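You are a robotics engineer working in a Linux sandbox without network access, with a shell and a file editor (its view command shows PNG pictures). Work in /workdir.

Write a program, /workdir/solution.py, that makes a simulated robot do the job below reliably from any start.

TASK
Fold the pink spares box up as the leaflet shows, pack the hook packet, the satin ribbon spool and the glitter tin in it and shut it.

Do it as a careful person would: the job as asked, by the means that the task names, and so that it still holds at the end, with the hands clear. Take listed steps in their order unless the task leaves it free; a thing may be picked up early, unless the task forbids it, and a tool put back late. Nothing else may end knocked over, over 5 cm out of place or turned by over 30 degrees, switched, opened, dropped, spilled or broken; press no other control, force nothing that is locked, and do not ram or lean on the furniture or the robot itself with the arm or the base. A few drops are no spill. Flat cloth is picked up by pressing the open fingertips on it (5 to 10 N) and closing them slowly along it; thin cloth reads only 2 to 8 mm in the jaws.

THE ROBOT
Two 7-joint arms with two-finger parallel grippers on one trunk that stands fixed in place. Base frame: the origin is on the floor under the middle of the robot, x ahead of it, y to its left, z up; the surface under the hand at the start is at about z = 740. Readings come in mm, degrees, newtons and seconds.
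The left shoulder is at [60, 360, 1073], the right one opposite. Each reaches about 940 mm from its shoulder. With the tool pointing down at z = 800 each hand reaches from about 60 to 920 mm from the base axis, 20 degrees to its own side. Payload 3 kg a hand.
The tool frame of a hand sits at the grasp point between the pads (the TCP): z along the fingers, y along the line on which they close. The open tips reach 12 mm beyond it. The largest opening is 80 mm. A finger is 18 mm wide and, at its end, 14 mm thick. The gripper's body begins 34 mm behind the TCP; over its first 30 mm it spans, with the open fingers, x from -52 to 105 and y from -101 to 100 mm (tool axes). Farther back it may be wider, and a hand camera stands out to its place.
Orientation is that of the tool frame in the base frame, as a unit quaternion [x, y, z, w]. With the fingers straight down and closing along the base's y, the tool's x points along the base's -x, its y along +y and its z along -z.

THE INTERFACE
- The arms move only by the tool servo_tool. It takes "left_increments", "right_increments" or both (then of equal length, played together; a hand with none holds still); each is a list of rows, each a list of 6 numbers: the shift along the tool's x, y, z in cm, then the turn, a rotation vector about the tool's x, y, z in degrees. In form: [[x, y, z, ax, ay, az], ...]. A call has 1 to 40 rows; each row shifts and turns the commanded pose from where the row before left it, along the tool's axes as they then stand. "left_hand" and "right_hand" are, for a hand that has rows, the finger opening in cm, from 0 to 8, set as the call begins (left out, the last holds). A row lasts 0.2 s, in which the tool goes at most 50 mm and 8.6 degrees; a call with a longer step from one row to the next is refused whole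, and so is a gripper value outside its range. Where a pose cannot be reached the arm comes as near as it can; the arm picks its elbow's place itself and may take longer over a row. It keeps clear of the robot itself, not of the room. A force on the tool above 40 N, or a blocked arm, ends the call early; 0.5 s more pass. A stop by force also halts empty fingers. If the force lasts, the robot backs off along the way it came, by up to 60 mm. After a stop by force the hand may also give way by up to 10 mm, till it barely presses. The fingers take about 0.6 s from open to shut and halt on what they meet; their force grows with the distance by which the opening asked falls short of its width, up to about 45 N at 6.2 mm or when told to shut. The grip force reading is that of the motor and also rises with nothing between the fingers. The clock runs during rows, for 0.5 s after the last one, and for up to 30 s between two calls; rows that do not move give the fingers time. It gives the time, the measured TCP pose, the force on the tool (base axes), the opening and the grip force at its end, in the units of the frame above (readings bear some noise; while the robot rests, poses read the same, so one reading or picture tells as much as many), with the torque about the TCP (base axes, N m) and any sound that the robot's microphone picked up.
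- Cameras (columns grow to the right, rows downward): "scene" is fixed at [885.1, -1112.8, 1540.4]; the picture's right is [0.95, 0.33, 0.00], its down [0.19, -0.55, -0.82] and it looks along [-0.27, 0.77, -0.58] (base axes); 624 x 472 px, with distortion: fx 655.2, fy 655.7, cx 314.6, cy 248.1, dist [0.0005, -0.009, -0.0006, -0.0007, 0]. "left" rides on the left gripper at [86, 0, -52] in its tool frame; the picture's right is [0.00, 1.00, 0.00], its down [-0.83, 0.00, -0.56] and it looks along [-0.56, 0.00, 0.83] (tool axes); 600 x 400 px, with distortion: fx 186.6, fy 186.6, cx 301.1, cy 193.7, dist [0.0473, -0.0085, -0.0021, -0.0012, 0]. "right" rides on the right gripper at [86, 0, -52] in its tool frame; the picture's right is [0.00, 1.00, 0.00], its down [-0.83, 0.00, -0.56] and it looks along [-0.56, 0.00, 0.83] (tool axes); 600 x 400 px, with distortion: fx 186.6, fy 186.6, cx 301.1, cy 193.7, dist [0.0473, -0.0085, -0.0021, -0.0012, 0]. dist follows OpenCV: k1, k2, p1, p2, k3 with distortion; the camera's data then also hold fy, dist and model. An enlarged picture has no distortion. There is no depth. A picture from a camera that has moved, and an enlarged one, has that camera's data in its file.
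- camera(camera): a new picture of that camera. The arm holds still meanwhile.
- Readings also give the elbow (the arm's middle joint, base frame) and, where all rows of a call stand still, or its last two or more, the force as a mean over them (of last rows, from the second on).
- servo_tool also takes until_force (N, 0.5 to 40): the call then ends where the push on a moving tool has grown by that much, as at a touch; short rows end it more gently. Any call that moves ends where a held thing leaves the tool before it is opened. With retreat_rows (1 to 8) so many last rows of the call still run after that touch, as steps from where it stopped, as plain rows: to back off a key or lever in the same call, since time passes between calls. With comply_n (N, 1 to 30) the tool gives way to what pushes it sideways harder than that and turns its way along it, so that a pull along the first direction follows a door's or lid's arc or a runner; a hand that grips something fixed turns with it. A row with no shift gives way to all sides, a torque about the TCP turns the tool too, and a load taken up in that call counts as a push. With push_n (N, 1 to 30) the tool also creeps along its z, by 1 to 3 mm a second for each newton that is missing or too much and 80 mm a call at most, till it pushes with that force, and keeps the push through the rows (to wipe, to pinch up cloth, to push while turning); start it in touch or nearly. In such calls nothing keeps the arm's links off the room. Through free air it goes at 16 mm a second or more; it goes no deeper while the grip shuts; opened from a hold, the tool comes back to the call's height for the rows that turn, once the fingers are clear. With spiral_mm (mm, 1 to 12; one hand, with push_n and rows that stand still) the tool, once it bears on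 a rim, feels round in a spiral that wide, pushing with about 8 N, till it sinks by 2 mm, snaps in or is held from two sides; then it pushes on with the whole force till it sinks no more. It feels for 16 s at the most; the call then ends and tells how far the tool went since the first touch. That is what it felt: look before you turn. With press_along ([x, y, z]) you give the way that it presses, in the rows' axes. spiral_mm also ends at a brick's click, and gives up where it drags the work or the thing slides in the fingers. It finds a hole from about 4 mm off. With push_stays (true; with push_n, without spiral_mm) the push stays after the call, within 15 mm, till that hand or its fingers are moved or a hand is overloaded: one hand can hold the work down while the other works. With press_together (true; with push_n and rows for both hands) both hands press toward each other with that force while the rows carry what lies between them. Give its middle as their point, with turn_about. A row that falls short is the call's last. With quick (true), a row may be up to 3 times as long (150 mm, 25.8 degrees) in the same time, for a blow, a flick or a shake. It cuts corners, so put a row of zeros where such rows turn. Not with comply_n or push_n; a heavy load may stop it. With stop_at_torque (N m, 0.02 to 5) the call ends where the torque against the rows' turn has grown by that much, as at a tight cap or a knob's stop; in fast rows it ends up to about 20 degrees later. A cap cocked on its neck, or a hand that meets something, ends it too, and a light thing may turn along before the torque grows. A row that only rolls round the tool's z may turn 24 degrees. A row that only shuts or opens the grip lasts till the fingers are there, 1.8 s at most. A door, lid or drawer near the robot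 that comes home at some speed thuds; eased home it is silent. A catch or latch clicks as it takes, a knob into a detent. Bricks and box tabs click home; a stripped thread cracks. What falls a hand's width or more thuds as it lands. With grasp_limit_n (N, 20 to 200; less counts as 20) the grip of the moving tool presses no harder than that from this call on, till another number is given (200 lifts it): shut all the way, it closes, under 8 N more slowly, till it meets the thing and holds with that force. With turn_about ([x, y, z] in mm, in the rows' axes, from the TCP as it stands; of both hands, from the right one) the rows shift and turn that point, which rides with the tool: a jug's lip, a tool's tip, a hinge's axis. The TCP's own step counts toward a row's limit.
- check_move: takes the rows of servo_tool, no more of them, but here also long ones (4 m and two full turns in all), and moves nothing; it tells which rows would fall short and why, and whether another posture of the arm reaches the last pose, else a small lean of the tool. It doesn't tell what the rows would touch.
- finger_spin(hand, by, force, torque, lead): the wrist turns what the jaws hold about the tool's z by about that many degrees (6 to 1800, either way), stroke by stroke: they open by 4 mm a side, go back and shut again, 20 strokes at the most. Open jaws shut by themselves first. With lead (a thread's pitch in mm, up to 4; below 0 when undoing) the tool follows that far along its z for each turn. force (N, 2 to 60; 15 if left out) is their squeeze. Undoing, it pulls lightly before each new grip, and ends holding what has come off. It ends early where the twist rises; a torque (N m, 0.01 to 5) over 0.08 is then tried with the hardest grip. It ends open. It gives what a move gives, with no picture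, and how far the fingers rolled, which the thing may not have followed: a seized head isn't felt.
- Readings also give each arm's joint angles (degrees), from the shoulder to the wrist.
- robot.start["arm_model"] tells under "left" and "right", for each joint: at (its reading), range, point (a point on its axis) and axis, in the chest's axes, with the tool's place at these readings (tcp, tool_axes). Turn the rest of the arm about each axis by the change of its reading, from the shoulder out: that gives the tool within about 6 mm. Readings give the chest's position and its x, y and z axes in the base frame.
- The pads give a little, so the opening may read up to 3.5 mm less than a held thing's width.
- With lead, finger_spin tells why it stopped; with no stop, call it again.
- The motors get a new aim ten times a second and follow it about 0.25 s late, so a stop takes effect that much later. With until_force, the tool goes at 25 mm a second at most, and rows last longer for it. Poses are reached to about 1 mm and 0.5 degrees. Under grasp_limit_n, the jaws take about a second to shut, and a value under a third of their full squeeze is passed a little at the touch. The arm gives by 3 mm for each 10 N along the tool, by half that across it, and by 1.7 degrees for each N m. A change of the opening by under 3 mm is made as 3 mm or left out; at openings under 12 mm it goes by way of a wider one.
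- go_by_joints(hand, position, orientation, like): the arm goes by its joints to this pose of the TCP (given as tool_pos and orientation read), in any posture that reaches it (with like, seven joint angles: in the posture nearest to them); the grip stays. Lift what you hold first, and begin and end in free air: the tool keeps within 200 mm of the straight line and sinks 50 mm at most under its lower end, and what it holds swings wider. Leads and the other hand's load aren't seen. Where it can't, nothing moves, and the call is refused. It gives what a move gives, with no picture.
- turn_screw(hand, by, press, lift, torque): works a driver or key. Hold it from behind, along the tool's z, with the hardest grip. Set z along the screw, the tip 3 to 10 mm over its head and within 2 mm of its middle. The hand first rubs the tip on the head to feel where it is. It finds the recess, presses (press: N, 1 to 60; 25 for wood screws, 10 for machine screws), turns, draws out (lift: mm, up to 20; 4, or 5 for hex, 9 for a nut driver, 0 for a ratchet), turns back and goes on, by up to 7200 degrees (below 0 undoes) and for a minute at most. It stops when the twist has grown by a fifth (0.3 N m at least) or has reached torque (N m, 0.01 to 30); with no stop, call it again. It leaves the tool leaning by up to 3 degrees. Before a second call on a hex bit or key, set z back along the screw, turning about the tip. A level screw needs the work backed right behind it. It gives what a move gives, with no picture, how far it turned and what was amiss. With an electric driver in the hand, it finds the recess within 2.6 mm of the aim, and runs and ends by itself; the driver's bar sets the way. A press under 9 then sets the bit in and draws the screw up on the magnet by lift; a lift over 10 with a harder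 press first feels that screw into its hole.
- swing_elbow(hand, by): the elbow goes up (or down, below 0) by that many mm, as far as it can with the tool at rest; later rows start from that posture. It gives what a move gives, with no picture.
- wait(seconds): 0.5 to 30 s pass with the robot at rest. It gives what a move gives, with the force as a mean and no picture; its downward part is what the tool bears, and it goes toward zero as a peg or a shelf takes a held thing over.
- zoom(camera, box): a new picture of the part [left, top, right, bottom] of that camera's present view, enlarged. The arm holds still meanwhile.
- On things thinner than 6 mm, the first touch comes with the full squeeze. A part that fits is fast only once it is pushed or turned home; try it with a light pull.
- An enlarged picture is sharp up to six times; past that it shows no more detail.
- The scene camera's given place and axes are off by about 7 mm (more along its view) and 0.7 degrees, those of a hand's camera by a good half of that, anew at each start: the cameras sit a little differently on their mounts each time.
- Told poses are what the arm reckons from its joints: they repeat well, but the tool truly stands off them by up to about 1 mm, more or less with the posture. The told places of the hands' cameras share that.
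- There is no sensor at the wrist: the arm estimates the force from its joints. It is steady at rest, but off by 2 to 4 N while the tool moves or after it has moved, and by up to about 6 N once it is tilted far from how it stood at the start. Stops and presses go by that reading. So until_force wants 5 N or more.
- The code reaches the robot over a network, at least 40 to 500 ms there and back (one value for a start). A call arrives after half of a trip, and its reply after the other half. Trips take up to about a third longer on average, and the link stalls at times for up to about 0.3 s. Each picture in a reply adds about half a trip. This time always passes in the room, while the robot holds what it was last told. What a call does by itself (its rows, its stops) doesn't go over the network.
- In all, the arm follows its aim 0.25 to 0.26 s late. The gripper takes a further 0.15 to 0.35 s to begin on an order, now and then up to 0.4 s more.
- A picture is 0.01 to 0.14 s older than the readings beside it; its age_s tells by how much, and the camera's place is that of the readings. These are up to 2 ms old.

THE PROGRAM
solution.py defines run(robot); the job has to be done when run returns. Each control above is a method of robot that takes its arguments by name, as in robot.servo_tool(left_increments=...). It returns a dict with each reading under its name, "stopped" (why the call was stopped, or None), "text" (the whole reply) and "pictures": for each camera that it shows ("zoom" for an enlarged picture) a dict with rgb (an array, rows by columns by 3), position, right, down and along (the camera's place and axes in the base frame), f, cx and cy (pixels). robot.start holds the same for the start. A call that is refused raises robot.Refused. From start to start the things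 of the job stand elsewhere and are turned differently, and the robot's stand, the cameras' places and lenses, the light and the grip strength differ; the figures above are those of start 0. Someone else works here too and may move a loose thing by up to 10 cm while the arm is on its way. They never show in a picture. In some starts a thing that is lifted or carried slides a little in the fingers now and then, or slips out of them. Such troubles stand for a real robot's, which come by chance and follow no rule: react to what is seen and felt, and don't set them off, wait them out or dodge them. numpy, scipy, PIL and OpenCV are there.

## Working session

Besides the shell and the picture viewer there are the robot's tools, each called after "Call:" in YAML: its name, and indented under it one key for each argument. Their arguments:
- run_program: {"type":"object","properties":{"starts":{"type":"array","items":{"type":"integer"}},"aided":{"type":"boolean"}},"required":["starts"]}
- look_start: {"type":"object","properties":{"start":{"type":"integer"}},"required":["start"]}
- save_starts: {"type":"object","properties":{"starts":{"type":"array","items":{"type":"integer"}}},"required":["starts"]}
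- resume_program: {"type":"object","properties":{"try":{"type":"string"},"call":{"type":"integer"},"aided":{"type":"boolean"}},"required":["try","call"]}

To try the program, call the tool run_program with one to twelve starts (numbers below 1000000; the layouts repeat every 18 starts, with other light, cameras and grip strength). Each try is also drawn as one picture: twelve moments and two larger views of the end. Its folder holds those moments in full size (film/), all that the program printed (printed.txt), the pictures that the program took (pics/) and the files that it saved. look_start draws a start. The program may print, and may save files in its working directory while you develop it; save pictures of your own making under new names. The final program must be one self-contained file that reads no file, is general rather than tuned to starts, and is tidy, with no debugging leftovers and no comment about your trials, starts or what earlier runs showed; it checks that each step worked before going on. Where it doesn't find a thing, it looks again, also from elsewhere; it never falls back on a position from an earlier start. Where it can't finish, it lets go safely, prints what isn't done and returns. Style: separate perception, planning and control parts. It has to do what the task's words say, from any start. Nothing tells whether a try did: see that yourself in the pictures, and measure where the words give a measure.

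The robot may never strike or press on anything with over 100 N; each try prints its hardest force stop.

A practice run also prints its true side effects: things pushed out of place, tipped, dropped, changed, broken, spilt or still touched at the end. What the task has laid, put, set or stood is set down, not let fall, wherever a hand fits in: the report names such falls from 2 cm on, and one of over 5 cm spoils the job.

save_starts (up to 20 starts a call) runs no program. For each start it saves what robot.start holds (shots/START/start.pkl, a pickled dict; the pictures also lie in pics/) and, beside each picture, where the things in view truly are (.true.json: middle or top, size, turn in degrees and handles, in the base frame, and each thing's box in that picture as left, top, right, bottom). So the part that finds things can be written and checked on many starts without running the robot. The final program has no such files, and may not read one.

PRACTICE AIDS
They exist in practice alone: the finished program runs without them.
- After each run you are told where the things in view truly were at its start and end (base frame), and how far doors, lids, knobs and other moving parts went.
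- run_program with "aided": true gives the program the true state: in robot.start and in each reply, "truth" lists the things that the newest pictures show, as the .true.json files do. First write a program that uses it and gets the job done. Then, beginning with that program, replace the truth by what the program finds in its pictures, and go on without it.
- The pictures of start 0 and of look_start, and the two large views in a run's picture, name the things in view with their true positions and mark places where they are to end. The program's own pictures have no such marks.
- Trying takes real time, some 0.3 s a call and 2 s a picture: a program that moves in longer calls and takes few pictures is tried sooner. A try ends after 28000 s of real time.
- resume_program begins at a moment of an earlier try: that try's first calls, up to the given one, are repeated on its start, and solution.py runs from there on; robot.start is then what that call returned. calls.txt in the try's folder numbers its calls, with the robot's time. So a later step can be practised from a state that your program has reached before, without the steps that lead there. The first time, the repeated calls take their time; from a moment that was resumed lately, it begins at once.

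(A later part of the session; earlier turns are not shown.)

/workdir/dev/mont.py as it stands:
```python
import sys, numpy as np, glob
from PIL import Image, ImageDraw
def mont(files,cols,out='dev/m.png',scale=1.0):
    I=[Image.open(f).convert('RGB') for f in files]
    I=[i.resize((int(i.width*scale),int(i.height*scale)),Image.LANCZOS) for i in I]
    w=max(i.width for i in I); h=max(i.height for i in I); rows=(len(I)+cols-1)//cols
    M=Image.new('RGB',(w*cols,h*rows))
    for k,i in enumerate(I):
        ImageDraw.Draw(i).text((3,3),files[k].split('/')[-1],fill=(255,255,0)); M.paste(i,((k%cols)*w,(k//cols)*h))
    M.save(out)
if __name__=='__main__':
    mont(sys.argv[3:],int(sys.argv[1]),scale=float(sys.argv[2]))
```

```bash
cd /workdir; cat src/a_geom.py; cat src/d_ctrl.py
```

```text
"""Folds the pink mailer box, packs three things in it and shuts it (units: mm, degrees, N)."""
import itertools
from collections import namedtuple

import cv2
import numpy as np
from scipy.spatial.transform import Rotation

# ======================================================================== geometry

X, Y, Z = np.eye(3)
HANDS = ('left', 'right')
TABLE_Z = 740.0
TIP = 12.2        # fingertips beyond the TCP
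FINGER = 14.0     # thickness of a fingertip
HALF_PAD = 9.0    # half the width of a fingertip


def vec(*v):
    return np.array(v, float)


def unit(v):
    return np.asarray(v, float) / np.linalg.norm(v)


def rot(axis, degrees):
    return Rotation.from_rotvec(unit(axis) * np.radians(degrees)).as_matrix()


def heading(degrees):
    return rot(Z, degrees) @ X


def pointing_down(closing):
    """Tool orientation with the fingers straight down and closing along a level direction."""
    return np.column_stack([np.cross(closing, -Z), closing, -Z])


def leaned(R, toward, degrees):
    """The orientation R with the wrist tipped toward a level direction."""
    return rot(np.cross(Z, toward), degrees) @ R


def other(hand):
    return 'right' if hand == 'left' else 'left'


def between(a, b, step, turn):
    """Poses from a (left out) to b, no more than step and turn apart."""
    rv = Rotation.from_matrix(a[1].T @ b[1]).as_rotvec()
    n = max(1, int(np.ceil(max(np.linalg.norm(b[0] - a[0]) / step, np.degrees(np.linalg.norm(rv)) / turn) - 1e-6)))
    return [(a[0] + (b[0] - a[0]) * k / n, a[1] @ Rotation.from_rotvec(rv * k / n).as_matrix())
            for k in range(1, n + 1)]


class Unfinished(Exception):
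    """The job cannot go on."""


# ======================================================================== the box
# Box frame: origin on the table under the middle of the base, y toward the lid.

CARD = 3.0
Panel = namedtuple('Panel', 'parent hinge out outline')


def _panels():
    def both(half):
        return half + [(-x, y) for x, y in reversed(half)]

    ear = [(88.5, 63.2), (135, 63.2), (135, 103), (125, 122), (88.5, 122)]
    wing = [(82, 123), (98, 129), (110, 140), (119, 155), (124.5, 172), (124.5, 217), (82, 233)]
    table = [('base', None, (0, 0), (0, 1), both([(86.5, -66.5), (86.5, 66.5)])),
             ('front', 'base', (0, -66.5), (0, -1), both([(86, -66.5), (86, -118)])),
             ('top', 'front', (0, -118), (0, -1), both([(82, -118), (82, -125)])),
             ('inner', 'top', (0, -125), (0, -1), both([(82, -125), (81, -172)])),
             ('back', 'base', (0, 66.5), (0, 1), both([(86, 66.5), (86, 118)])),
             ('lid', 'back', (0, 118), (0, 1), both([(82, 118), (82, 241)])),
             ('flap', 'lid', (0, 241), (0, 1), both([(77, 241), (65.5, 283)]))]
    for s, tag in ((1, '+'), (-1, '-')):
        table += [('side' + tag, 'base', (s * 86.5, 0), (s, 0),
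                   [(s * 86.5, -63.2), (s * 137, -63.2), (s * 137, 63.2), (s * 86.5, 63.2)]),
                  ('front ear' + tag, 'side' + tag, (s * 112, -63.2), (0, -1), [(s * x, -y) for x, y in ear]),
                  ('back ear' + tag, 'side' + tag, (s * 112, 63.2), (0, 1), [(s * x, y) for x, y in ear]),
                  ('wing' + tag, 'lid', (s * 82, 195), (s, 0), [(s * x, y) for x, y in wing])]
    return {name: Panel(parent, vec(*hinge, CARD / 2), vec(*out, 0), np.array([(x, y, CARD / 2) for x, y in outline]))
            for name, parent, hinge, out, outline in table}


PANELS = _panels()


def panel_frames(angles):
    """For each panel the motion (R, t) that takes it from the flat blank to where these crease angles put it."""
    frames = {'base': (np.eye(3), np.zeros(3))}
    for name, panel in PANELS.items():
        if panel.parent:
            R, t = frames[panel.parent]
            axis = np.cross(panel.out, Z)
            fold = cv2.Rodrigues(axis * np.radians(angles.get(name, 0.0)))[0]
            frames[name] = (R @ fold, t + R @ (panel.hinge - fold @ panel.hinge))
    return frames


def distance_to_card(points, angles):
    """Distance from points in the box frame to the nearest panel."""
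    nearest = np.full(points.shape[:-1], np.inf)
    for name, (R, t) in panel_frames(angles).items():
        outline = PANELS[name].outline
        flat = (points - t) @ R
        gap = np.maximum(np.maximum(outline.min(0) - flat, flat - outline.max(0)), 0)
        nearest = np.minimum(nearest, np.linalg.norm(gap, axis=-1) - CARD / 2)
    return nearest


class Box:
    """Where the box stands and how far its creases are folded."""

    def __init__(self, x, y, yaw, angles=None, z=TABLE_Z):
        self.origin, self.yaw, self.angles = vec(x, y, z), yaw, dict(angles or {})
        self.R = rot(Z, yaw)

    def to_world(self, points):
        return points @ self.R.T + self.origin

    def from_world(self, points):
        return (points - self.origin) @ self.R

    def place(self, pose):
        return self.to_world(pose[0]), self.R @ pose[1]


# ======================================================================== the arms

def _hand_balls():
    """Balls (x, y, z, radius in the tool frame) that fill the hand and the link that carries it."""
    balls = [(0, y, 66, 20) for y in range(-81, 82, 18)] + [(0, y, 100, 27) for y in range(-75, 76, 25)]
    balls += [(-39, y, h, 14) for y in (-22, 0, 22) for h in (70, 86)]
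    balls += [(96, 0, 77, 19), (70, 0, 90, 8), (48, 0, 100, 8), (0, -62, 163, 28), (0, 80, 140, 20)]
    balls += [(0, 0, h, 46) for h in (160, 195, 230, 265)]
    return np.array([(x, y, TIP - h, r) for x, y, h, r in balls], float)


HAND_BALLS = _hand_balls()
HAND_RADII = HAND_BALLS[:, 3]
FOREARM_BALLS = np.array([(0, -25, 52), (0, 20, 55), (0, 72, 53), (-55, 62, 52), (-115, 48, 54), (-175, 32, 58),
                          (-60, 0, 50), (-240, 5, 60), (-300, 0, 58)], float)     # along it, inward, radius
ARM_RADII = np.concatenate([HAND_RADII, FOREARM_BALLS[:, 2], [72, 68, 68, 68]])


class Arm:
    """Kinematics and bulk of one arm. The methods work on stacks of postures."""

    def __init__(self, start, hand):
        model = start['arm_model'][hand]
        chest, at = np.array(start['chest axes'], float).T, np.array(start['chest position'], float)
        self.zero = np.array(model['at'], float)
        self.low, self.high = np.array(model['range'], float).T
        self.axes = np.array([unit(chest @ a) for a in model['axis']])
        self.points = np.array(model['point'], float) @ chest.T + at
        self.tcp, self.tool = chest @ model['tcp'] + at, chest @ np.array(model['tool_axes'], float).T
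        self.cross = np.array([np.cross(np.eye(3), a) for a in self.axes])
        self.shoulder = self.points[0]
        self.inward = -np.sign(self.shoulder[1])

    def forward(self, q):
        """TCP, tool axes, and a point and the axis of each joint."""
        turn = np.radians(q - self.zero)[:, :, None, None]
        turns = np.eye(3) + np.sin(turn) * self.cross + (1 - np.cos(turn)) * (self.cross @ self.cross)
        R, t = np.tile(np.eye(3), (len(q), 1, 1)), np.zeros((len(q), 3))
        points, axes = [], []
        for i in range(7):
            points.append(R @ self.points[i] + t)
            axes.append(R @ self.axes[i])
            R = R @ turns[:, i]
            t = points[-1] - R @ self.points[i]
        return R @ self.tcp + t, R @ self.tool, np.stack(points, 1), np.stack(axes, 1)

    def inverse(self, p, R, q, steps, swivel=None):
        """Postures near q that reach the poses, and by how much they miss them."""
        for step in range(steps):
            tcp, tool, points, axes = self.forward(q)
            error = np.concatenate([(p - tcp) / 300, Rotation.from_matrix(R @ tool.transpose(0, 2, 1)).as_rotvec()], 1)
            Jt = np.concatenate([np.cross(axes, tcp[:, None] - points) / 300, axes], 2)
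            J = Jt.transpose(0, 2, 1)
            dq = np.zeros(q.shape + (1,))
            if swivel is not None and step < steps - 4:
                dq[:, 2, 0] = 0.6 * np.radians(swivel - q[:, 2])
            dq = (dq + Jt @ np.linalg.solve(J @ Jt + 1e-3 * np.eye(6), error[..., None] - J @ dq))[..., 0]
            dq *= np.minimum(1, 0.5 / (np.abs(dq).max(1, keepdims=True) + 1e-9))
            q = np.clip(q + np.degrees(dq), self.low, self.high)
        return q, 300 * np.linalg.norm(error, axis=1)

    def postures(self, p, R, swivel):
        """Elbow-up postures for the poses, with the last joint as near to the middle of its range as can be."""
        q = np.tile(vec(0, 20, 0, 120, 0, 45, 0), (len(p), 1))
        q[:, 0] = self.axes[0, 2] * np.degrees(np.arctan2(p[:, 1] - self.shoulder[1], p[:, 0] - self.shoulder[0]))
        _, tool, _, axes = self.forward(q)
        roll = np.degrees(np.arctan2((R[:, :, 0] * tool[:, :, 1]).sum(1), (R[:, :, 0] * tool[:, :, 0]).sum(1)))
        roll *= (axes[:, 6] * tool[:, :, 2]).sum(1)
        middle = (self.low[6] + self.high[6]) / 2
        q[:, 6] = np.clip((roll - middle + 180) % 360 - 180 + middle, self.low[6], self.high[6])
        return self.inverse(p, R, q, 22, swivel)

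    def trip(self, start, end):
        """The tool's poses as the joints go evenly between postures, and the posture that the servo would end in."""
        tcp = self.forward(np.array([start, end]))[0]
        count = int(max(np.abs(end - start).max() / 12, np.linalg.norm(tcp[1] - tcp[0]) / 40)) + 2
        share = (1 - np.cos(np.linspace(0, np.pi, count + 1)[1:])) / 4 + np.linspace(0, 0.5, count + 1)[1:]
        p, R, _, _ = self.forward(start + share[:, None] * (end - start))
        q = start[None]
        for i in range(count):
            q = self.inverse(p[i:i + 1], R[i:i + 1], q, 3)[0]
        return list(zip(p, R)), q[0]

    def margin(self, q):
        """Degrees left to the nearest joint limit or to a stretched elbow."""
        return np.minimum(np.minimum(q - self.low, self.high - q).min(-1), q[..., 3] - 32)

    def balls(self, q):
        """Centres of the balls of ARM_RADII."""
        tcp, tool, points, axes = self.forward(q)
        elbow, wrist = points[:, 3], points[:, 4]
        along = axes[:, 4] * np.sign(((wrist - elbow) * axes[:, 4]).sum(1))[:, None]
        links = [wrist + a * along + self.inward * b * axes[:, 5] for a, b, _ in FOREARM_BALLS]
        links += [elbow] + [self.shoulder + k * (points[:, 2] - self.shoulder) for k in (0.2, 0.5, 0.8)]
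        hand = tcp[:, None] + HAND_BALLS[:, :3] @ tool.transpose(0, 2, 1)
        return np.concatenate([hand, np.stack(links, 1)], 1)


def gap_between(a, b):
    """Least gap between each of the arm sweeps a and each of the arm stands b (stacks of ball centres)."""
    radii = (np.tile(ARM_RADII, a.shape[1])[:, None] + ARM_RADII).astype(np.float32)
    b = b.astype(np.float32)
    bb = (b ** 2).sum(-1)[:, None]
    gaps = []
    for sweep in a.reshape(len(a), -1, 3).astype(np.float32):
        square = (sweep ** 2).sum(-1)[:, None] + bb - 2 * sweep @ b.transpose(0, 2, 1)
        gaps.append((np.sqrt(np.maximum(square, 0)) - radii).min((1, 2)))
    return np.array(gaps)


# ======================================================================== control

def row(a, b):
    """The servo row that leads from one pose to another."""
    turn = Rotation.from_matrix(a[1].T @ b[1]).as_rotvec(degrees=True)
    return np.concatenate([a[1].T @ (b[0] - a[0]) / 10, turn]).tolist()


class Hands:
    """Moves the arms and keeps their latest readings."""

    def __init__(self, robot, planner):
        self.robot, self.planner = robot, planner
        self.reading = dict(robot.start)
        self.aim = {hand: self.pose(hand) for hand in HANDS}
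        self.holding = None

    def note(self, reply):
        self.reading.update(reply)
        return reply

    def pose(self, hand):
        return (np.array(self.reading[hand + '_tool_pos'], float),
                Rotation.from_quat(self.reading[hand + '_orientation']).as_matrix())

    def joints(self, hand):
        return np.array(self.reading[hand + '_joint angles'], float)

    def force(self, hand):
        return np.array(self.reading[hand + '_ft_force'], float)

    def wait(self, seconds):
        self.note(self.robot.wait(seconds=seconds))

    def servo(self, hand, poses, opening=None, step=36, turn=8, **options):
        """Takes a hand through poses (base frame). Tells whether it got to the last one."""
        path = [self.aim[hand]]
        for pose in poses:
            path += between(path[-1], pose, step, turn)
        if opening is not None:
            options[hand + '_hand'] = opening / 10
        done, jolts = 0, 0
        while done < len(path) - 1:
            part = [self.aim[hand]] + path[done + 1:done + 41]
            options[hand + '_increments'] = [row(a, b) for a, b in zip(part, part[1:])]
            reply = self.note(self.robot.servo_tool(**options))
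            if reply['stopped'] or any('out of reach' in name for name in reply):
                self.aim[hand] = self.pose(hand)
                jolts += 1
                if 'limit' not in (reply['stopped'] or '') or jolts > 1:
                    return False
                self.press_again(other(hand))
                nearest = np.argmin([np.linalg.norm(p - self.aim[hand][0]) for p, _ in part])
                path = [self.aim[hand]] + between(self.aim[hand], part[nearest], step, turn) + path[done + nearest + 1:]
                done = 0
            else:
                done += len(part) - 1
                self.aim[hand] = part[-1]
        return True

    def go(self, hand, q):
        """Takes an arm to a posture. The servo does not steer the elbow, so that is set on the way if need be."""
        arm = self.planner.arms[hand]
        poses, reached = arm.trip(self.joints(hand), q)
        if np.abs(reached - q).max() > 14:
            for share in (0.6, 0.3, 0.0):
                waypoint = q + (1 - share) * (self.planner.park(hand, q) - q) * vec(1, 1, 0, 1, 0, 1, 0)
                if self.go_by_joints(hand, waypoint):
                    break
            poses, reached = arm.trip(self.joints(hand), q)
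        return self.servo(hand, poses, step=60, turn=16, quick=True)

    def go_by_joints(self, hand, q):
        p, R, _, _ = self.planner.arms[hand].forward(q[None])
        try:
            reply = self.note(self.robot.go_by_joints(hand=hand, position=p[0].tolist(), like=q.tolist(),
                                                      orientation=Rotation.from_matrix(R[0]).as_quat().tolist()))
        except self.robot.Refused:
            return False
        self.aim[hand] = self.pose(hand) if reply['stopped'] else (p[0], R[0])
        return True

    def follow(self, hand, box, legs):
        for leg in legs:
            options = dict(leg.options)
            dwell = options.pop('dwell', 0)
            if not self.servo(hand, [box.place(k) for k in leg.keys], leg.opening, **options):
                return False
            if dwell:
                self.wait(dwell)
        return True

    def hold(self, box, choice):
        """Presses the blank on the table and leaves the push standing."""
        hand = choice.hand
        self.follow(hand, box, choice.legs)
        self.holding = choice
        self.press_again(hand)

    def press_again(self, hand):
        if self.holding is not None and self.holding.hand == hand:
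            down = self.aim[hand][1].T @ -Z
            self.note(self.robot.servo_tool(**{hand + '_increments': [[0] * 6] * 4}, push_n=28, push_stays=True,
                                            press_along=down.tolist()))

    def let_go(self):
        if self.holding is not None:
            hand, self.holding = self.holding.hand, None
            p, R = self.aim[hand]
            self.servo(hand, [(p + height * Z, R) for height in (8, 20, HOVER)])
            self.aim[hand] = self.pose(hand)
```

```bash
cd /workdir; cat src/c_plan.py; cat dev/dbg.py; cat dev/x5.py; cat mk.sh
```

```text
# ======================================================================== planning: strokes
# A stroke is a list of legs; a leg is one servo call. All poses are in the box frame.

Key = namedtuple('Key', 'p R angles')                       # a pose, and the creases as they stand by then
Leg = namedtuple('Leg', 'keys opening options', defaults=(None, {}))
Way = namedtuple('Way', 'cost legs')                        # one way of making a stroke

HOVER = 125.0
WIDE = 80.0


class Crease:
    """A crease of a panel that lies flat on the table."""

    def __init__(self, name, shift=0.0):
        panel = PANELS[name]
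        self.name, self.out, self.along = name, panel.out, np.cross(panel.out, Z)
        self.hinge = panel.hinge + shift * self.along
        self.length = ((panel.outline - panel.hinge) @ panel.out).max()

    def direction(self, angle):
        return self.out * np.cos(np.radians(angle)) + Z * np.sin(np.radians(angle))

    def face(self, angle, radius):
        """The point of the panel's outer face at this radius."""
        return self.hinge + radius * self.direction(angle) - CARD / 2 * self.direction(angle + 90)


def key(point, R, spot, angles):
    """The pose that brings a spot of the hand (tool frame) to a point."""
    return Key(point - R @ spot, R, angles)


def raised(k, height):
    return Key(k.p + height * Z, k.R, k.angles)


def low_corner(R):
    """Where along the tool's x the fingertips are lowest."""
    return -HALF_PAD * np.sign(R[2, 0]) if abs(R[2, 0]) > 0.02 else 0.0


def hold_ways(places, headings, leans, opening=80.0, height=CARD):
    """Ways to press the blank on the table with both fingertips."""
    ways = []
    for (x, y), angle, lean in itertools.product(places, headings, leans):
        R = pointing_down(heading(angle))
        R = leaned(R, R[:, 0], lean)
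        down = key(vec(x, y, height), R, vec(low_corner(R), 0, TIP), None)
        ways.append(Way(abs(lean) / 20, [Leg([raised(down, HOVER), raised(down, 22), raised(down, 8),
                                              raised(down, 2), down], opening)]))
    return ways


def slide_ways(grip, shift, turn):
    """Ways to slide the blank over the table under two fingertips, by a shift and a turn about the grip."""
    ways = []
    for angle, lean in itertools.product(range(0, 360, 45), (0, 15, -15)):
        R = pointing_down(heading(angle))
        R = leaned(R, R[:, 0], lean)
        spot = vec(low_corner(R), 0, TIP)
        down = key(grip, R, spot, {})
        count = int(max(np.linalg.norm(shift) / 10, abs(turn) / 3)) + 2
        keys = [key(grip + share * shift - 3 * Z, rot(Z, share * turn) @ R, spot, {}) for share in np.linspace(0, 1, count)]
        ways.append(Way(abs(lean) / 15, [Leg([raised(down, h) for h in (HOVER, 22, 8, 2, -1, -3, -3)], 80.0), Leg(keys),
                                         Leg([raised(keys[-1], h) for h in (4, 12, HOVER)])]))
    return ways


class Pad:
    """The rubber pad of the outer finger of open jaws, as it works on the panel beyond a crease."""

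    def __init__(self, crease, flip, sway, folded):
        self.crease, self.flip, self.folded = crease, flip, folded
        self.upright = leaned(pointing_down(flip * crease.out), crease.along, sway)

    def at(self, point, tilt, angle):
        R = leaned(self.upright, self.crease.out, tilt)
        return key(point, R, vec(low_corner(R), self.flip * WIDE / 2, TIP), self.folded(angle))

    def by_edge(self, steps):
        """Keys at (distance out, height) from the foot of the flat panel's edge."""
        edge = self.crease.face(0, self.crease.length)
        return [self.at(edge + out * self.crease.out + height * Z, 3, 0) for out, height in steps]

    def prise(self, squeeze):
        """Takes the flat panel up a little by friction on its edge, which leaves it standing clear of the table."""
        steps = [(8, 8), (8, 2), (8, -1), (7, -1), (3, -1), (0, -1), (-squeeze / 2, -1), (-squeeze, -1), (-squeeze, -1)]
        steps += [(-squeeze - height ** 2 / 70, height) for height in (1, 3, 6, 10, 14, 18)]
        steps += [(0, 14), (6, 8), (6, 2), (5, -0.5), (2, -0.5), (-2, -0.5), (-squeeze - 1.5, -0.5)]
        return [Leg(self.by_edge([(12, HOVER), (8, 22)]), WIDE), Leg(self.by_edge(steps))]

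    def push(self, angles, lean, squeeze):
        """Pushes the raised panel over: first by its edge, then with the fingertip on its face."""
        crease, keys = self.crease, []
        for angle in angles:
            tilt = np.interp(angle, (15, 70, 140, 165), (3, lean, lean, min(lean, 10)))
            depth = np.interp(angle, (7, 35, 70), (6, 7, 13))
            if angle < 90 - tilt:
                point = crease.face(angle, crease.length) - depth * (rot(crease.along, -tilt) @ Z)
            else:
                point = crease.face(angle, crease.length - depth)
                point = point - max(FINGER * np.sin(np.radians(angle + tilt - 180)), 0) * crease.direction(angle + 90)
            keys.append(self.at(point - np.interp(angle, (35, 70), (squeeze + 2, 3)) * crease.out, tilt, angle))
        return keys


def fold_over_ways(name, angles, shifts, sways, leans, peak, dwell, squeeze=4.5):
    """Ways to lift a flat panel and fold it far over, so that it springs back to about upright."""
    ways = []
    for shift, flip, sway, lean in itertools.product(shifts, (1, -1), sways, leans):
        pad = Pad(Crease(name, shift), flip, sway, lambda angle: {**angles, name: angle})
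        back = pad.push(np.linspace(peak, 0.54 * peak - 8, 6)[1:], lean, squeeze)
        legs = pad.prise(squeeze) + [Leg(pad.push([7, 10, 14, *np.linspace(19, peak, 20)], lean, squeeze), None, {'dwell': dwell}),
                                     Leg(back + [raised(back[-1], 45), raised(back[-1], HOVER - 30)])]
        ways.append(Way(abs(sway) / 10 + abs(shift) / 40 + lean / 30, legs))
    return ways


def ear_ways(name, angles, peak=140):
    """Ways to sweep an ear inward round its upright crease with the closed fingers."""
    panel = PANELS[name]
    bundle = np.array([(x * HALF_PAD, y * width, TIP - h) for x in (-1, 1) for y in (-1, 1)
                       for width, h in ((FINGER, 0), (FINGER, 17), (22, 30))])
    contact = vec(np.sign(panel.hinge[0]) * 108, panel.hinge[1] + 40 * panel.out[1], 0)
    sweep = []
    for angle in np.linspace(0, peak, 15):
        state = {**angles, name: angle}
        R, t = panel_frames(state)[name]
        sweep.append((R @ contact + t + 5 * np.sin(np.radians(angle)) * Z, R[:, 2], state))
    ways = []
    for yaw, (toward, lean) in itertools.product(range(0, 360, 45), [(0, 0)] + [(a, 18) for a in range(0, 360, 90)]):
        R = pointing_down(heading(yaw))
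        if lean and abs(R[:, 0] @ heading(toward)) < 0.9:
            continue
        R = leaned(R, heading(toward), lean)

        def at(point, normal, state, gap=0.0):
            reach = ((bundle - TIP * Z) @ R.T @ normal).max()
            return key(point - (reach + gap) * normal * (1, 1, 0), R, TIP * Z, state)

        start = at(*sweep[0], 16)
        back = [at(*s) for s in sweep[-3:5:-2]]
        ways.append(Way(lean / 12 + (yaw % 90) / 90,
                        [Leg([raised(start, HOVER), raised(start, 30), start], 0),
                         Leg([at(*s) for s in sweep], options={'dwell': 1}),
                         Leg(back + [raised(back[-1], 45), raised(back[-1], HOVER - 20)])]))
    return ways


def front_wall_ways(angles, squeeze=4.5):
    """Ways to raise the front wall, roll the inner wall over the ears and squeeze its tabs home."""
    def folded(state):
        front, roll = state or (0, 0)
        return {**angles, 'front': front, 'top': min(roll, 95), 'inner': max(roll - 95, 0)}

    def inner_face(state, radius):
        R, t = panel_frames(folded(state))['inner']
        return R @ vec(0, -125 - radius, 0) + t

    def along_wall(pad, states, squeeze):
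        keys = []
        for front, roll, depth in states:
            slope = front + roll
            tilt = np.interp(slope, (15, 70, 130, 170), (3, 10, 10, 0))
            point = inner_face((front, roll), 47) - depth * Z if slope < 90 - tilt else inner_face((front, roll), 47 - depth)
            point = point + np.interp(slope, (40, 80), (squeeze, 0)) * Y + FINGER * max(slope - 180, 0) / 60 * Z + (pad.crease.hinge[0]) * X
            keys.append(pad.at(point, tilt, (front, roll)))
        return keys

    lift = [(0.3, 0, 1), (1.5, 0, 0), (3, 0, 0), (5, 0, 0), (8, 2, 0), (11, 5, 0), (14, 8, 0), (18, 11, 0), (22, 14, 0),
            (26, 20, 0), (28, 30, 0), (30, 40, 0), (32, 50, 1), (34, 60, 2), (36, 70, 3)]
    rise = [(14, 30, 18), (22, 36, 18), (30, 42, 17), (38, 48, 16), (46, 53, 15), (55, 57, 14), (64, 61, 14), (73, 65, 14),
            (81, 70, 14), (86, 79, 14), (88, 90, 14), (88, 102, 14), (88, 114, 14), (88, 126, 14)]
    ways = []
    for flip, shift, sway in itertools.product((1, -1), (0, 15, -15), (0, 12, -12)):
        crease = Crease('inner', shift)
        pad = Pad(crease, flip, sway, folded)
        first = pad.by_edge([(8, 8), (8, 2), (8, -1), (7, -1), (3, -1), (0, -1), (-squeeze / 2, -1), (-squeeze, -1), (-squeeze, -1)])
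        first += along_wall(pad, lift, squeeze) + pad.by_edge([(-30, 66), (-10, 55), (2, 40), (4, 24)])

        def at(y, z, state):
            return key(vec(0, y, z) + shift * crease.along, pad.upright, TIP * Z, folded(state))

        back = [at(-10, 62, (80, 80)), at(-30, 80, (60, 60)), at(-60, 105, (48, 48))]
        over = [at(-175, 105, (48, 48)), at(-175, 64, (48, 48)), at(-145, 62, (50, 50)), at(-120, 62, (62, 56)),
                at(-100, 62, (75, 64)), at(-80, 61, (86, 76)), at(-65, 58, (88, 86)), at(-63, 48, (88, 105)),
                at(-63, 38, (88, 122)), at(-63, 30, (88, 133)), at(-63, 24, (88, 140))]
        shut = at(-62.5, 22, (90, 180))
        legs = [pad.prise(squeeze)[0], Leg(first), Leg(along_wall(pad, rise, 0), None, {'dwell': 3}), Leg(back), Leg(over[:7], 56), Leg(over[7:]),
                Leg([shut] * 4, 32), Leg([shut] * 6, 0), Leg([shut] * 4, 34), Leg([raised(shut, 45), raised(shut, HOVER)])]
        ways.append(Way(abs(sway) / 10 + abs(shift) / 40, legs))
    return ways


# ======================================================================== planning: arms

Choice = namedtuple('Choice', 'cost hand legs postures')
SWIVELS = (0, 35)


def shortfall(gap, least, wanted):
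    """A cost that grows as a gap falls below the wanted one, and forbids it under the least."""
    return np.where(gap < least, 100 + least - gap, 4 * (np.maximum(wanted - gap, 0) / (wanted - least)) ** 2)


class Planner:
    """Chooses among ways, hands and postures those that keep clear of limits, card, room and the other arm."""

    def __init__(self, start):
        self.arms = {hand: Arm(start, hand) for hand in HANDS}
        self.obstacles = np.zeros((0, 4))

    def rate(self, hand, box, ways, states=None):
        """All ways in all elbow swivels: their choices, and the balls that the arm sweeps."""
        arm = self.arms[hand]
        keys = [[k for leg in way.legs for k in leg.keys] for way in ways] * len(SWIVELS)
        p = box.to_world(np.array([[k.p for k in row] for row in keys]))
        R = box.R @ np.array([[k.R for k in row] for row in keys])
        swivel = np.repeat(SWIVELS, len(ways))
        q, miss = arm.postures(p[:, 0], R[:, 0], swivel)
        path, balls, card, last = [q], [], np.inf, None
        for i in range(p.shape[1]):
            if i:
                big = np.einsum('nij,nij->n', R[:, i], R[:, i - 1]).min() < 2.5
                q, error = arm.inverse(p[:, i], R[:, i], q, 9 if big else 3)
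                miss = np.maximum(miss, error)
                path.append(q)
            if last is None or i == p.shape[1] - 1 or np.abs(p[:, i] - last).max() > 12:
                last = p[:, i]
                balls.append(arm.balls(q))
                local = box.from_world(balls[-1][:, :len(HAND_RADII)])
                for angles in states or [keys[0][i].angles]:
                    card = np.minimum(card, (distance_to_card(local, angles) - HAND_RADII).min(1))
        path, balls = np.stack(path, 1), np.stack(balls, 1)
        cost = np.array([way.cost for way in ways] * len(SWIVELS)) + swivel / 50 + 100 * (miss > 1.5)
        cost += shortfall(arm.margin(path).min(1), 3, 18) + shortfall(card, -1, 7)
        cost += shortfall((balls[..., 2] - ARM_RADII).min((1, 2)) - box.origin[2], 21, 30)
        cost += shortfall(self.room_gap(balls), 5, 35)
        return [Choice(c, hand, ways[i % len(ways)].legs, path[i]) for i, c in enumerate(cost)], balls

    def room_gap(self, balls):
        gap = np.full(len(balls), np.inf)
        for *centre, radius in self.obstacles:
            gap = np.minimum(gap, (np.linalg.norm(balls - centre, axis=-1) - ARM_RADII).min((1, 2)) - radius)
        return gap

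    def best(self, hand, box, ways, count, states=None):
        choices, balls = self.rate(hand, box, ways, states)
        order = np.argsort([c.cost for c in choices])[:count]
        return [choices[i] for i in order], balls[order]

    def alone(self, box, ways, hands=HANDS):
        return min((self.best(hand, box, ways, 1)[0][0] for hand in hands), key=lambda c: c.cost)

    def pair(self, box, works, holds, present=None):
        """The best stroke together with the best hold for the other hand. A present hold is kept if it serves."""
        keys = [k for leg in works[0].legs for k in leg.keys]
        states = list({tuple(round(a / 12) for a in k.angles.values()): k.angles for k in keys}.values())
        found = []
        for hand in HANDS:
            strokes, sweeps = self.best(hand, box, works, 24)
            grips, stands = self.best(other(hand), box, holds, 40, states)
            stands = stands[:, -1]
            if present is not None and present.hand != hand:
                grips = [c._replace(cost=c.cost - 3) if c.legs is present.legs else c for c in grips]
            gaps = gap_between(sweeps, stands)
            cost = np.add.outer([c.cost for c in strokes], [c.cost for c in grips]) + 2 * shortfall(gaps, 11, 30)
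            i, j = np.unravel_index(cost.argmin(), cost.shape)
            found.append((cost[i, j], strokes[i], grips[j], gaps[i, j]))
        return min(found, key=lambda f: f[0])

    def park(self, hand, q):
        """A posture high up on the arm's own side, with the hand turned as it is in q."""
        return vec(8, -20, 0, 137, 0, 63, np.clip(q[6], -180, 90))

    def trip_gap(self, hand, start, end, others, box):
        """How near the arm comes to anything as its joints go from one posture to another."""
        q = start + np.linspace(0, 1, 14)[1:, None] * (end - start)
        balls = self.arms[hand].balls(q)
        stand = self.arms[other(hand)].balls(others[None])
        card = distance_to_card(box.from_world(balls[:, :len(HAND_RADII)]), box.angles) - HAND_RADII
        return min(gap_between(balls[None], stand)[0, 0], self.room_gap(balls[None])[0], card.min() + 10)

    def route(self, box, now, goals):
        """Trips (hand, posture) that bring each hand in turn to the start of its choice."""
        first = goals[0].hand
        best = None
        for parked in ((), (other(first),), (first,), (other(first), first), (first, other(first))):
            if any(now[hand] is None for hand in parked):
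                continue
            at = {hand: q if q is not None else goals[0].postures[-1] for hand, q in now.items()}
            trips = [(hand, self.park(hand, at[hand]), None) for hand in parked]
            trips += [(goal.hand, goal.postures[0], goal) for goal in goals]
            gap = np.inf
            for hand, q, goal in trips:
                gap = min(gap, self.trip_gap(hand, at[hand], q, at[other(hand)], box))
                at[hand] = q
                if goal is not None:
                    sweep = self.arms[hand].balls(goal.postures[::3])
                    gap = min(gap, 15 + gap_between(sweep[None], self.arms[other(hand)].balls(at[other(hand)][None]))[0, 0])
                    at[hand] = goal.postures[-1]
            score = min(gap, 25) - 2 * len(parked)
            if best is None or score > best[0]:
                best = score, trips
        return best[1]

# ---- development helpers
np.set_printoptions(precision=1,suppress=True,linewidth=220)
NAMES={'left side':'side-','right side':'side+','left front ear':'front ear-','right front ear':'front ear+','left back ear':'back ear-','right back ear':'back ear+','front wall':'front','wall top':'top','inner wall':'inner','back wall':'back','lid':'lid','lid flap':'flap','left lid wing':'wing-','right lid wing':'wing+'}
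class Spy:
    """wraps robot: logs calls, keeps the truth"""
    def __init__(s,robot): s.last={}; s.fresh={}; s.r=robot; s.start=robot.start; s.Refused=robot.Refused; s.T={}; s.n=0; s.take(robot.start); s.scene=robot.start.get('pictures',{}).get('scene')
    def take(s,r):
        s.last={**s.last,**r}; tr=r.get('truth')
        if tr:
            things=tr['things'] if isinstance(tr,dict) and 'things' in tr else tr
            if isinstance(things,dict): things=[t for v in things.values() for t in (v['things'] if isinstance(v,dict) else v)]
            s.fresh={}
            for t in things:
                n=t['name'].replace('pink spares box ',''); s.T[NAMES.get(n,n)]=t; s.fresh[NAMES.get(n,n)]=t
    def angles(s,fresh=True): return {k:t['now'] for k,t in (s.fresh if fresh else s.T).items() if 'now' in t}
    def ang(s): return ' '.join(f'{k.replace("front ear","fe").replace("back ear","be")}={v:.0f}' for k,v in sorted(s.angles().items()) if abs(v)>1) if hasattr(s,'fresh') else ''
    def box(s):
        t=s.T['pink spares box']; b=Box(*t['centre'][:2],t['yaw'],s.angles(False))
        A=[];B=[]
        for n,(R,tt) in panel_frames(b.angles).items():
            if n in s.fresh and n in('side+','side-','front','back','lid','flap','top','inner') and 'pink spares box' in s.fresh and (PANELS[n].parent=='base' or PANELS[n].parent in s.fresh): A.append((R@PANELS[n].hinge+tt)[:2]); B.append(s.fresh[n]['pivot'][:2])
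        if len(A)>=2:
            A=np.array(A+[[0,0]]);B=np.array(B+[t['centre'][:2]]); a=A-A.mean(0); c=B-B.mean(0)
            yaw=np.degrees(np.arctan2((a[:,0]*c[:,1]-a[:,1]*c[:,0]).sum(),(a*c).sum())); o=B.mean(0)-rot(Z,yaw)[:2,:2]@A.mean(0)
            b=Box(*o,yaw,b.angles)
        return b
    def __getattr__(s,name):
        f=getattr(s.r,name)
        def call(**k):
            s.n+=1
            try: r=f(**k)
            except s.Refused as e:
                print(s.n,name,'REFUSED',e,file=open('log.txt','a')); raise
            s.take(r)
            if name=='camera' and k['camera']=='scene': s.scene=r['pictures']['scene']
            if name not in('camera','zoom','check_move'):
                h=k.get('hand') or ('left' if 'left_increments' in k else 'right')
                extra=[e for e in r['text'].split('chest axes')[-1].split('\n')[1:] if e and not e.startswith(('stops so far','truth'))]
                bx=s.T.get('pink spares box',{})
                print(s.n,f"{r['time']:.0f}s",name[:5],h[0],len(k.get(h+'_increments',[])),np.array(r[h+'_tool_pos']),'F',np.array(r[h+'_ft_force']).round(),'w',r[h+'_grip_width'],(r['stopped'] or '')[:70],*[e[:150] for e in extra if e[:20]!=(r['stopped'] or '')[:20]],*[str(v)[:120] for kk,v in r.items() if 'out of reach' in kk],'|',bx.get('centre'),bx.get('yaw'),bx.get('tilt') or '',s.ang(),file=open('log.txt','a'))
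            return r
        return call
    def say(s,*a): print('#',*a,file=open('log.txt','a'))
    def shot(s,P,half=150):
        if s.scene is None: s.camera(camera='scene')
        p=s.scene; d=np.asarray(P)-p['position']; z=d@p['along']; u=p['f']*(d@p['right'])/z+p['cx']; v=p['f']*(d@p['down'])/z+p['cy']; k=half*p['f']/z
        H,W=p['rgb'].shape[:2]; u=np.clip(u,k*1.3,W-k*1.3); v=np.clip(v,k,H-k)
        return s.zoom(camera='scene',box=[int(u-k*1.3),int(v-k),int(u+k*1.3),int(v+k)])
class Lab:
    def __init__(s,robot,n=1):
        import pickle
        s.spy=Spy(robot); st=dict(robot.start)
        if 'arm_model' not in st: st={**st,**MODEL}
        s.P=Planner(st); s.H=Hands(s.spy,s.P); s.angles={}
    def box(s):
        b=s.spy.box(); b.angles={**s.angles,**s.spy.angles()}; s.angles=b.angles; return b
    def bring(s,box,goals):
        H=s.H; now={h:(None if H.holding is not None and H.holding.hand==h else H.joints(h)) for h in HANDS}
        if H.holding is not None:
            trips=[(goals[0].hand,goals[0].postures[0],goals[0])]
            if s.P.trip_gap(goals[0].hand,H.joints(goals[0].hand),goals[0].postures[0],H.joints(H.holding.hand),box)<12: trips=[(goals[0].hand,s.P.park(goals[0].hand,goals[0].postures[0]),None)]+trips
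        else: trips=s.P.route(box,now,goals)
        for h,q,g in trips:
            H.go(h,q)
            if g is not None and g is not goals[-1]: H.hold(box,g)
    def setup(s,name,works,holds):
        box=s.box(); H=s.H; c,w,h,gap=s.P.pair(box,works,holds,H.holding)
        s.spy.say(name,f'cost {c:.1f} gap {gap:.0f}',w.hand,f'{w.cost:.1f} {h.cost:.1f}','hold',h.legs[0].keys[-1].p,h.legs[0].keys[-1].R[:,0])
        if H.holding is not None and h.legs is H.holding.legs and h.hand==H.holding.hand: s.bring(box,[w])
        else: H.let_go(); s.bring(box,[h,w])
        return w
    def do(s,name,works,holds,shots=(),at=(0,0,30),half=130):
        w=s.setup(name,works,holds); s.run(w,shots,at,half); return w
    def run(s,w,shots=(),at=(0,0,30),half=130):
        box=s.box()
        for i,leg in enumerate(w.legs):
            if not s.H.follow(w.hand,box,[leg]): s.spy.say('LEG FAILED',i); s.spy.shot(box.to_world(np.array(at,float)),half); raise SystemExit
            if i in shots or i-len(w.legs) in shots: s.spy.shot(box.to_world(np.array(at,float)),half)
MODEL={'arm_model': {'left': {'at': [17.82, 6.24, 4.09, 116.64, -0.53, 57.13, 22.16], 'range': [[-164.0, 164.0], [-99.0, 99.0], [-164.0, 164.0], [6.0, 174.0], [-164.0, 164.0], [-33.0, 179.0], [-209.0, 119.0]], 'point': [[60.0, 360.0, 0.0], [60.0, 360.0, 0.0], [92.7, 349.5, 314.1], [168.8, 318.9, 305.2], [509.2, 181.0, 166.1], [509.2, 181.0, 166.1], [590.7, 147.8, 59.2]], 'axis': [[0.0, 0.0, -1.0], [0.306, 0.952, 0.0], [-0.1034, 0.0332, -0.9941], [0.3727, 0.9279, -0.0077], [-0.7779, 0.3169, 0.5426], [0.3773, 0.9261, 0.0], [-0.0002, 0.0001, 1.0]], 'slides': [False, False, False, False, False, False, False], 'tcp': [590.8, 147.8, -40.8], 'tool_axes': [[-1.0, 0.0002, -0.0002], [0.0002, 1.0, -0.0001], [0.0002, -0.0001, -1.0]]},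 'right': {'at': [1.05, -21.38, 4.82, 140.98, 2.03, 60.38, 4.56], 'range': [[-164.0, 164.0], [-99.0, 99.0], [-164.0, 164.0], [6.0, 174.0], [-164.0, 164.0], [-33.0, 179.0], [-209.0, 119.0]], 'point': [[60.0, -360.0, 0.0], [60.0, -360.0, 0.0], [-55.2, -362.1, 294.2], [21.2, -353.8, 324.2], [394.3, -321.2, 205.9], [394.3, -321.2, 205.9], [482.0, -314.3, 98.9]], 'axis': [[0.0, 0.0, 1.0], [-0.0183, 0.9998, 0.0], [-0.3645, -0.0067, 0.9312], [-0.0965, 0.9949, -0.0306], [0.8664, 0.0688, -0.4946], [-0.0791, 0.9969, 0.0001], [-0.0005, 0.0001, -1.0]], 'slides': [False, False, False, False, False, False, False], 'tcp': [481.9, -314.3, -1.1], 'tool_axes': [[-1.0, 0.0004, 0.0005], [0.0004, 1.0, 0.0001], [-0.0005, 0.0001, -1.0]]}}, 'chest axes': [[1.0, -0.0002, 0.0], [0.0002, 1.0, 0.0], [0.0, 0.0, 1.0]], 'chest position': [0.1, -0.0, 1072.8]}
def run(robot):
  try:
    L=Lab(robot); A=lambda: dict(L.box().angles)
    lid=hold_ways([(x,y) for x in(-25,0,25) for y in(160,)],(0,180),(0,15,-15))
    for s,t in((1,'+'),(-1,'-')):
        L.do('side'+t,fold_over_ways('side'+t,A(),(s*-30,0),(0,12,-12),(15,),148,6),lid)
    for t in '-+':
        L.do('front ear'+t,ear_ways('front ear'+t,A(),130),lid)
    L.spy.shot(L.box().to_world(vec(0,-50,30)),130)
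    L.do('front',front_wall_ways(A()),hold_ways([(x,97) for x in(-56,56)],(90,270),(0,10,-10)),shots=(2,4,5,7,9),at=(0,-60,30))
  except SystemExit: pass
#!/bin/bash
cd /workdir; cat src/[a-d]_*.py dev/dbg.py "$@" > solution.py; python3 -m py_compile solution.py
```

```bash
cd /workdir; cat dev/lg.sh; dev/lg.sh 031 | tail -32; ls runs/031_start1/pics
```

```text
#!/bin/bash
# compact log: dev/lg.sh run [from] [to]
sed -e 's/\.0,/,/g; s/\.0\]/]/g; s/  */ /g; s/servo //; s/\. / /g; s/\.\]/]/g; s/-0 /0 /g' /workdir/runs/$1*/log.txt | sed -n "${2:-1},${3:-999}p" | cut -c1-${W:-200}
24 79s go_by r 0 [ 576.9 -170 993.9] F [ 0 0 -0] w 80.1 | [546, 89, 742] 69.0 side+=83 side-=81
25 81s r 5 [594.5 -72.5 899.9] F [0 0 1] w 80.1 | [546, 89, 742] 69.0 side+=83 side-=81
26 83s r 5 [594.2 -72.6 774.5] F [-1 0 0] w 0.0 | [546, 89, 742] 69.0 side-=81
27 87s r 15 [577.6 25.3 784.4] F [ 1 -2 1] w 0.0 | [546, 89, 742] 69.0 fe-=131 inner=1 side-=91 top=1
28 89s wait r 0 [577.7 25.2 784.4] F [ 0 -1 1] w 0.0 | [546, 89, 742] 69.0 fe-=131 inner=1 side-=91 top=1
29 91s r 8 [618.6 -15.1 889.3] F [-1 0 0] w 0.0 | [546, 89, 742] 69.0 fe-=71 side-=80 top=1
# front ear+ cost 0.7 gap 57 right 3.6 -3.0 hold [ 25 160 15.2] [0 1 0]
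30 94s r 8 [685.8 167 899.7] F [-1 0 -0] w 0.0 | [546, 89, 742] 69.0 side+=83 side-=80
31 96s r 5 [686.2 166.7 774.2] F [0 0 0] w 0.0 | [546, 88, 742] 69.0 side+=83 top=1
32 99s r 15 [644.5 94.7 792.4] F [ 1 2 -0] w 0.0 stopped in row 14 (left hand): the force on the tool passed its limit | [515, 77, 742] 64.0 1 front=-2 fe+=38 inner=1 side+=89 top=1 wing+=1
33 100s l 4 [402.4 167.1 754.8] F [-5 5 28] w 80.1 | [515, 77, 742] 64.0 1 front=-3 fe+=38 inner=1 side+=88 top=1
34 102s r 5 [611.1 110.6 784.2] F [ 4 -1 2] w 0.0 | [516, 78, 742] 64.0 fe+=130 inner=1 side+=82 top=1
35 104s wait r 0 [610.7 110.4 782.7] F [ 3 -1 2] w 0.0 | [516, 78, 742] 64.0 fe+=127 inner=1 side+=81 top=1
36 106s r 8 [677 112.9 887.4] F [-2 1 -0] w 0.0 | [516, 78, 742] 64.0 fe+=69 inner=1 side+=80 top=1
# front cost 219.3 gap 2 right 2.3 0.0 hold [56 97 15.2] [ 1 0 0]
38 109s l 5 [402.6 166.8 870.5] F [-2 1 2] w 80.1 | [516, 78, 742] 64.0 front=-2 fe+=69 inner=1 side+=80 top=1
39 112s l 9 [452.9 170.4 880.8] F [-1 2 0] w 80.1 | [516, 78, 742] 64.0 front=-2 fe+=69 inner=1 side+=80 side-=80 top=1
40 114s l 7 [453.2 170.1 755.6] F [ 0 0 4] w 80.1 | [516, 78, 742] 64.0 fe+=69 inner=1 side+=80 side-=80 top=1
41 115s l 4 [453.4 170.1 754.8] F [-4 3 28] w 80.1 | [516, 78, 742] 64.0 fe+=68 inner=1 side+=80 side-=80 top=1
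42 118s r 4 [643.4 7 880.5] F [ 0 -1 1] w 0.0 | [516, 78, 742] 64.0 fe+=68 fe-=70 inner=1 side+=80 top=1
43 121s r 4 [639.9 8.3 777.6] F [ 0 0 0] w 79.8 | [516, 78, 742] 64.0 fe+=68 fe-=70 inner=1 side+=80 top=1
44 127s r 29 [637.1 10.3 780.4] F [0 1 1] w 79.8 | [516, 78, 741] 64.0 front=25 fe+=68 fe-=71 inner=1 side+=72 top=2
45 131s r 14 [515.9 71.7 822.7] F [ 1 0 0] w 80.1 stopped in row 14 (right hand): the force on the tool passed its limit | [506, 83, 741] 63.0 front=94 fe+=104 fe-=104 inner=5 side+=71 side-=71 top=27
46 132s l 4 [453.4 171 754.9] F [-5 5 28] w 80.1 | [505, 83, 741] 63.0 front=94 fe+=102 fe-=102 inner=4 side+=71 side-=71 top=26
47 134s r 6 [517.4 68.6 812.4] F [ 16 -12 30] w 80.1 | [505, 83, 741] 63.0 front=97 fe+=112 fe-=112 inner=2 side+=71 side-=71 top=26
48 138s wait r 0 [517.4 68.6 812.3] F [ 16 -12 30] w 80.1 | [505, 83, 741] 63.0 front=97 fe+=110 fe-=110 inner=2 side+=69 side-=69 top=26
50 140s r 4 [562.4 36.6 855.2] F [-1 1 1] w 79.8 | [505, 82, 741] 63.0 front=54 fe+=73 fe-=73 inner=2 side+=69 side-=69 top=17
51 142s r 11 [572.5 31.1 811.1] F [12 -3 3] w 52.8 | [503, 81, 741] 62.0 front=107 fe+=151 fe-=149 side+=68 side-=67 top=26
53 144s r 4 [571.1 34.4 809.8] F [1 0 6] w 55.6 stopped in row 4 (right hand): the force on the tool passed its limit | [492, 91, 741] 59.0 front=100 fe+=117 fe-=116 inner=1 side+=64 side-=63 top=22
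54 146s l 4 [453.9 170.3 755 ] F [-4 5 27] w 80.1 | [492, 91, 741] 59.0 front=100 fe+=114 fe-=113 inner=2 side+=64 side-=63 top=21
55 147s r 5 [569.6 35.9 810.4] F [-2 0 8] w 55.6 stopped in row 4 (right hand): the force on the tool passed its limit | [487, 95, 741] 58.0 front=96 fe+=107 fe-=107 inner=2 side+=66 side-=65 top=21
# LEG FAILED 5
000_left.json
000_left.png
000_right.json
000_right.png
000_scene.json
000_scene.png
053_zoom.json
053_zoom.png
069_zoom.json
069_zoom.png
073_zoom.json
073_zoom.png
077_zoom.json
077_zoom.png
```

View /workdir/dev/leaf.png

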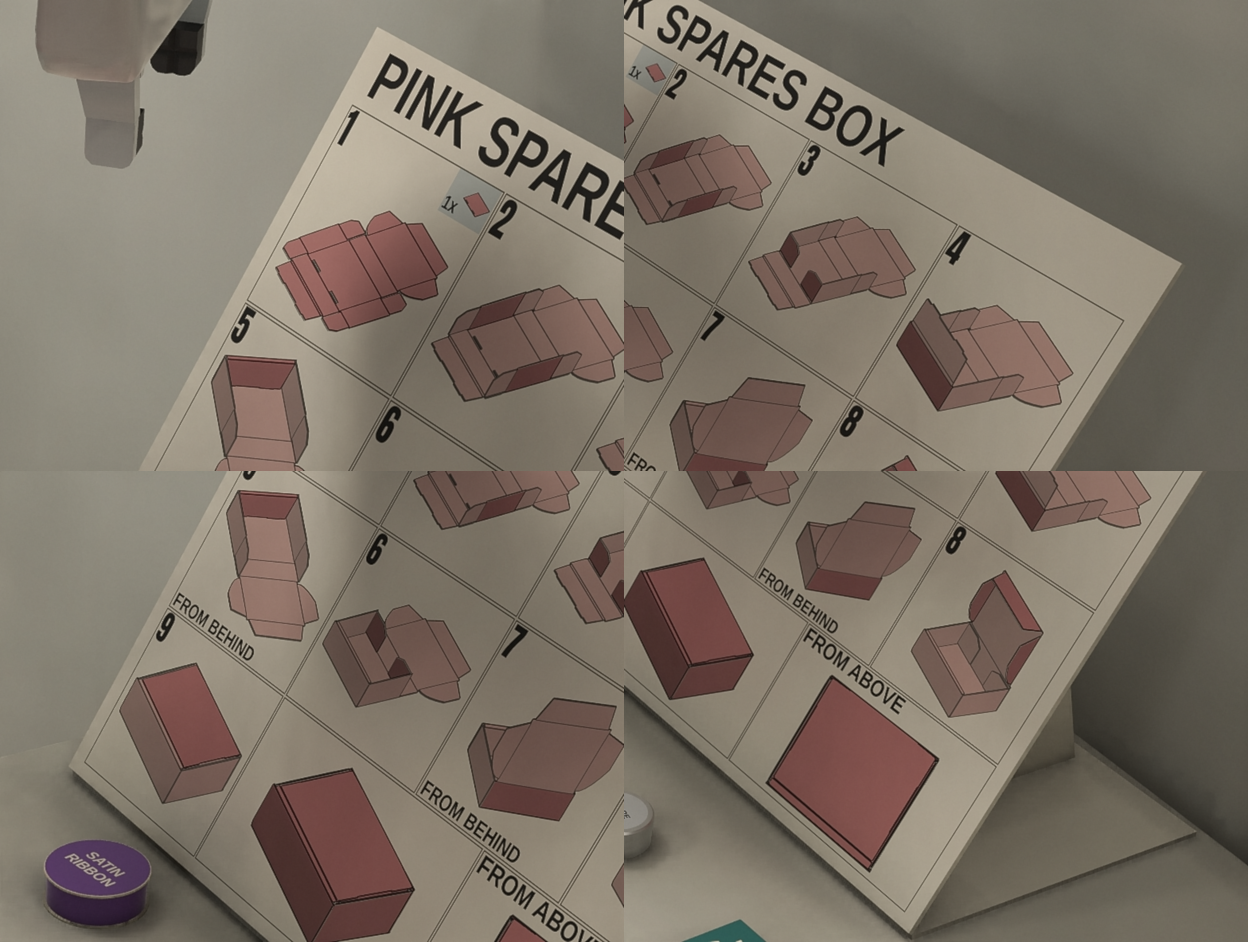

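```bash
cd /workdir; python3 dev/mont.py 2 0.9 runs/031_start1/pics/0{53,69,73,77}_zoom.png; dev/lg.sh 031 1 23
```

```text
# side+ cost 1.6 gap 26 left 0.5 0.8 hold [-25 154.5 17.1] [0 -1 0.3]
1 4s go_by r 0 [510.6 -59.8 984.2] F [0 1 -0] w 80.1 | [542, 85, 741] 68.0 
2 6s r 7 [388.2 119 881.2] F [0 1 -0] w 80.1 | [542, 85, 741] 68.0 
3 8s r 7 [388.6 118.4 757.3] F [-1 0 -0] w 80.1 | [542, 85, 742] 68.0 
4 10s r 4 [388.8 118.8 756.6] F [ -5 -10 28] w 80.1 | [542, 85, 742] 68.0 
5 12s l 9 [581.9 186 879.5] F [0 1 2] w 80.1 | [542, 85, 742] 68.0 
6 14s l 4 [581.6 183.1 776 ] F [0 3 4] w 80.1 | [542, 85, 742] 68.0 
7 19s l 22 [578.3 173.6 754.8] F [ 4 10 4] w 80.1 | [542, 83, 742] 67.0 
8 24s l 23 [549.4 103.3 787.2] F [ 2 9 11] w 80.1 | [541, 81, 741] 67.0 be+=-3 fe+=-3 side+=139
9 31s wait r 0 [389.1 119 756.6] F [ -5 -10 28] w 80.1 | [541, 81, 741] 67.0 be+=-11 fe+=-11 side+=142
10 34s l 9 [566 142 893.1] F [0 2 0] w 80.1 | [541, 82, 742] 67.0 side+=83
# side- cost 1.1 gap 25 right 0.5 0.0 hold [ 25 160 15.2] [0 1 0]
11 36s r 5 [389.2 118.6 869.7] F [-1 2 -2] w 80.1 | [541, 82, 742] 67.0 side+=83
12 39s go_by l 0 [ 493.3 299.4 1090 ] F [0 0 1] w 80.1 | [541, 82, 742] 67.0 side+=83
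13 40s l 2 [ 493.3 299.4 1090 ] F [0 0 1] w 80.1 | [541, 82, 742] 67.0 side+=83
14 44s r 14 [ 490.9 -299.1 1090.6] F [ 0 -1 -0] w 80.1 | [541, 82, 742] 67.0 side+=83
15 46s l 8 [404.7 167.3 880.1] F [ 0 0 2] w 80.1 | [541, 82, 742] 67.0 side+=83
16 48s l 7 [404.4 166.7 755.4] F [1 0 2] w 80.1 | [541, 82, 742] 67.0 side+=83
17 50s l 4 [404.3 166.8 755 ] F [-6 5 27] w 80.1 | [541, 82, 742] 67.0 side+=83
18 52s r 10 [496.9 -19 879.9] F [-1 0 -0] w 80.1 | [541, 82, 742] 67.0 side+=83
19 54s r 4 [499.6 -15.4 776.6] F [0 2 0] w 80.1 | [541, 82, 742] 67.0 
20 59s r 22 [504.3 -6 754.3] F [-3 -6 5] w 80.1 | [543, 84, 742] 68.0 
21 64s r 23 [533.8 64.9 786 ] F [-3 -4 6] w 80.1 | [546, 89, 741] 69.0 be-=-2 fe-=-2 side+=83 side-=137
```

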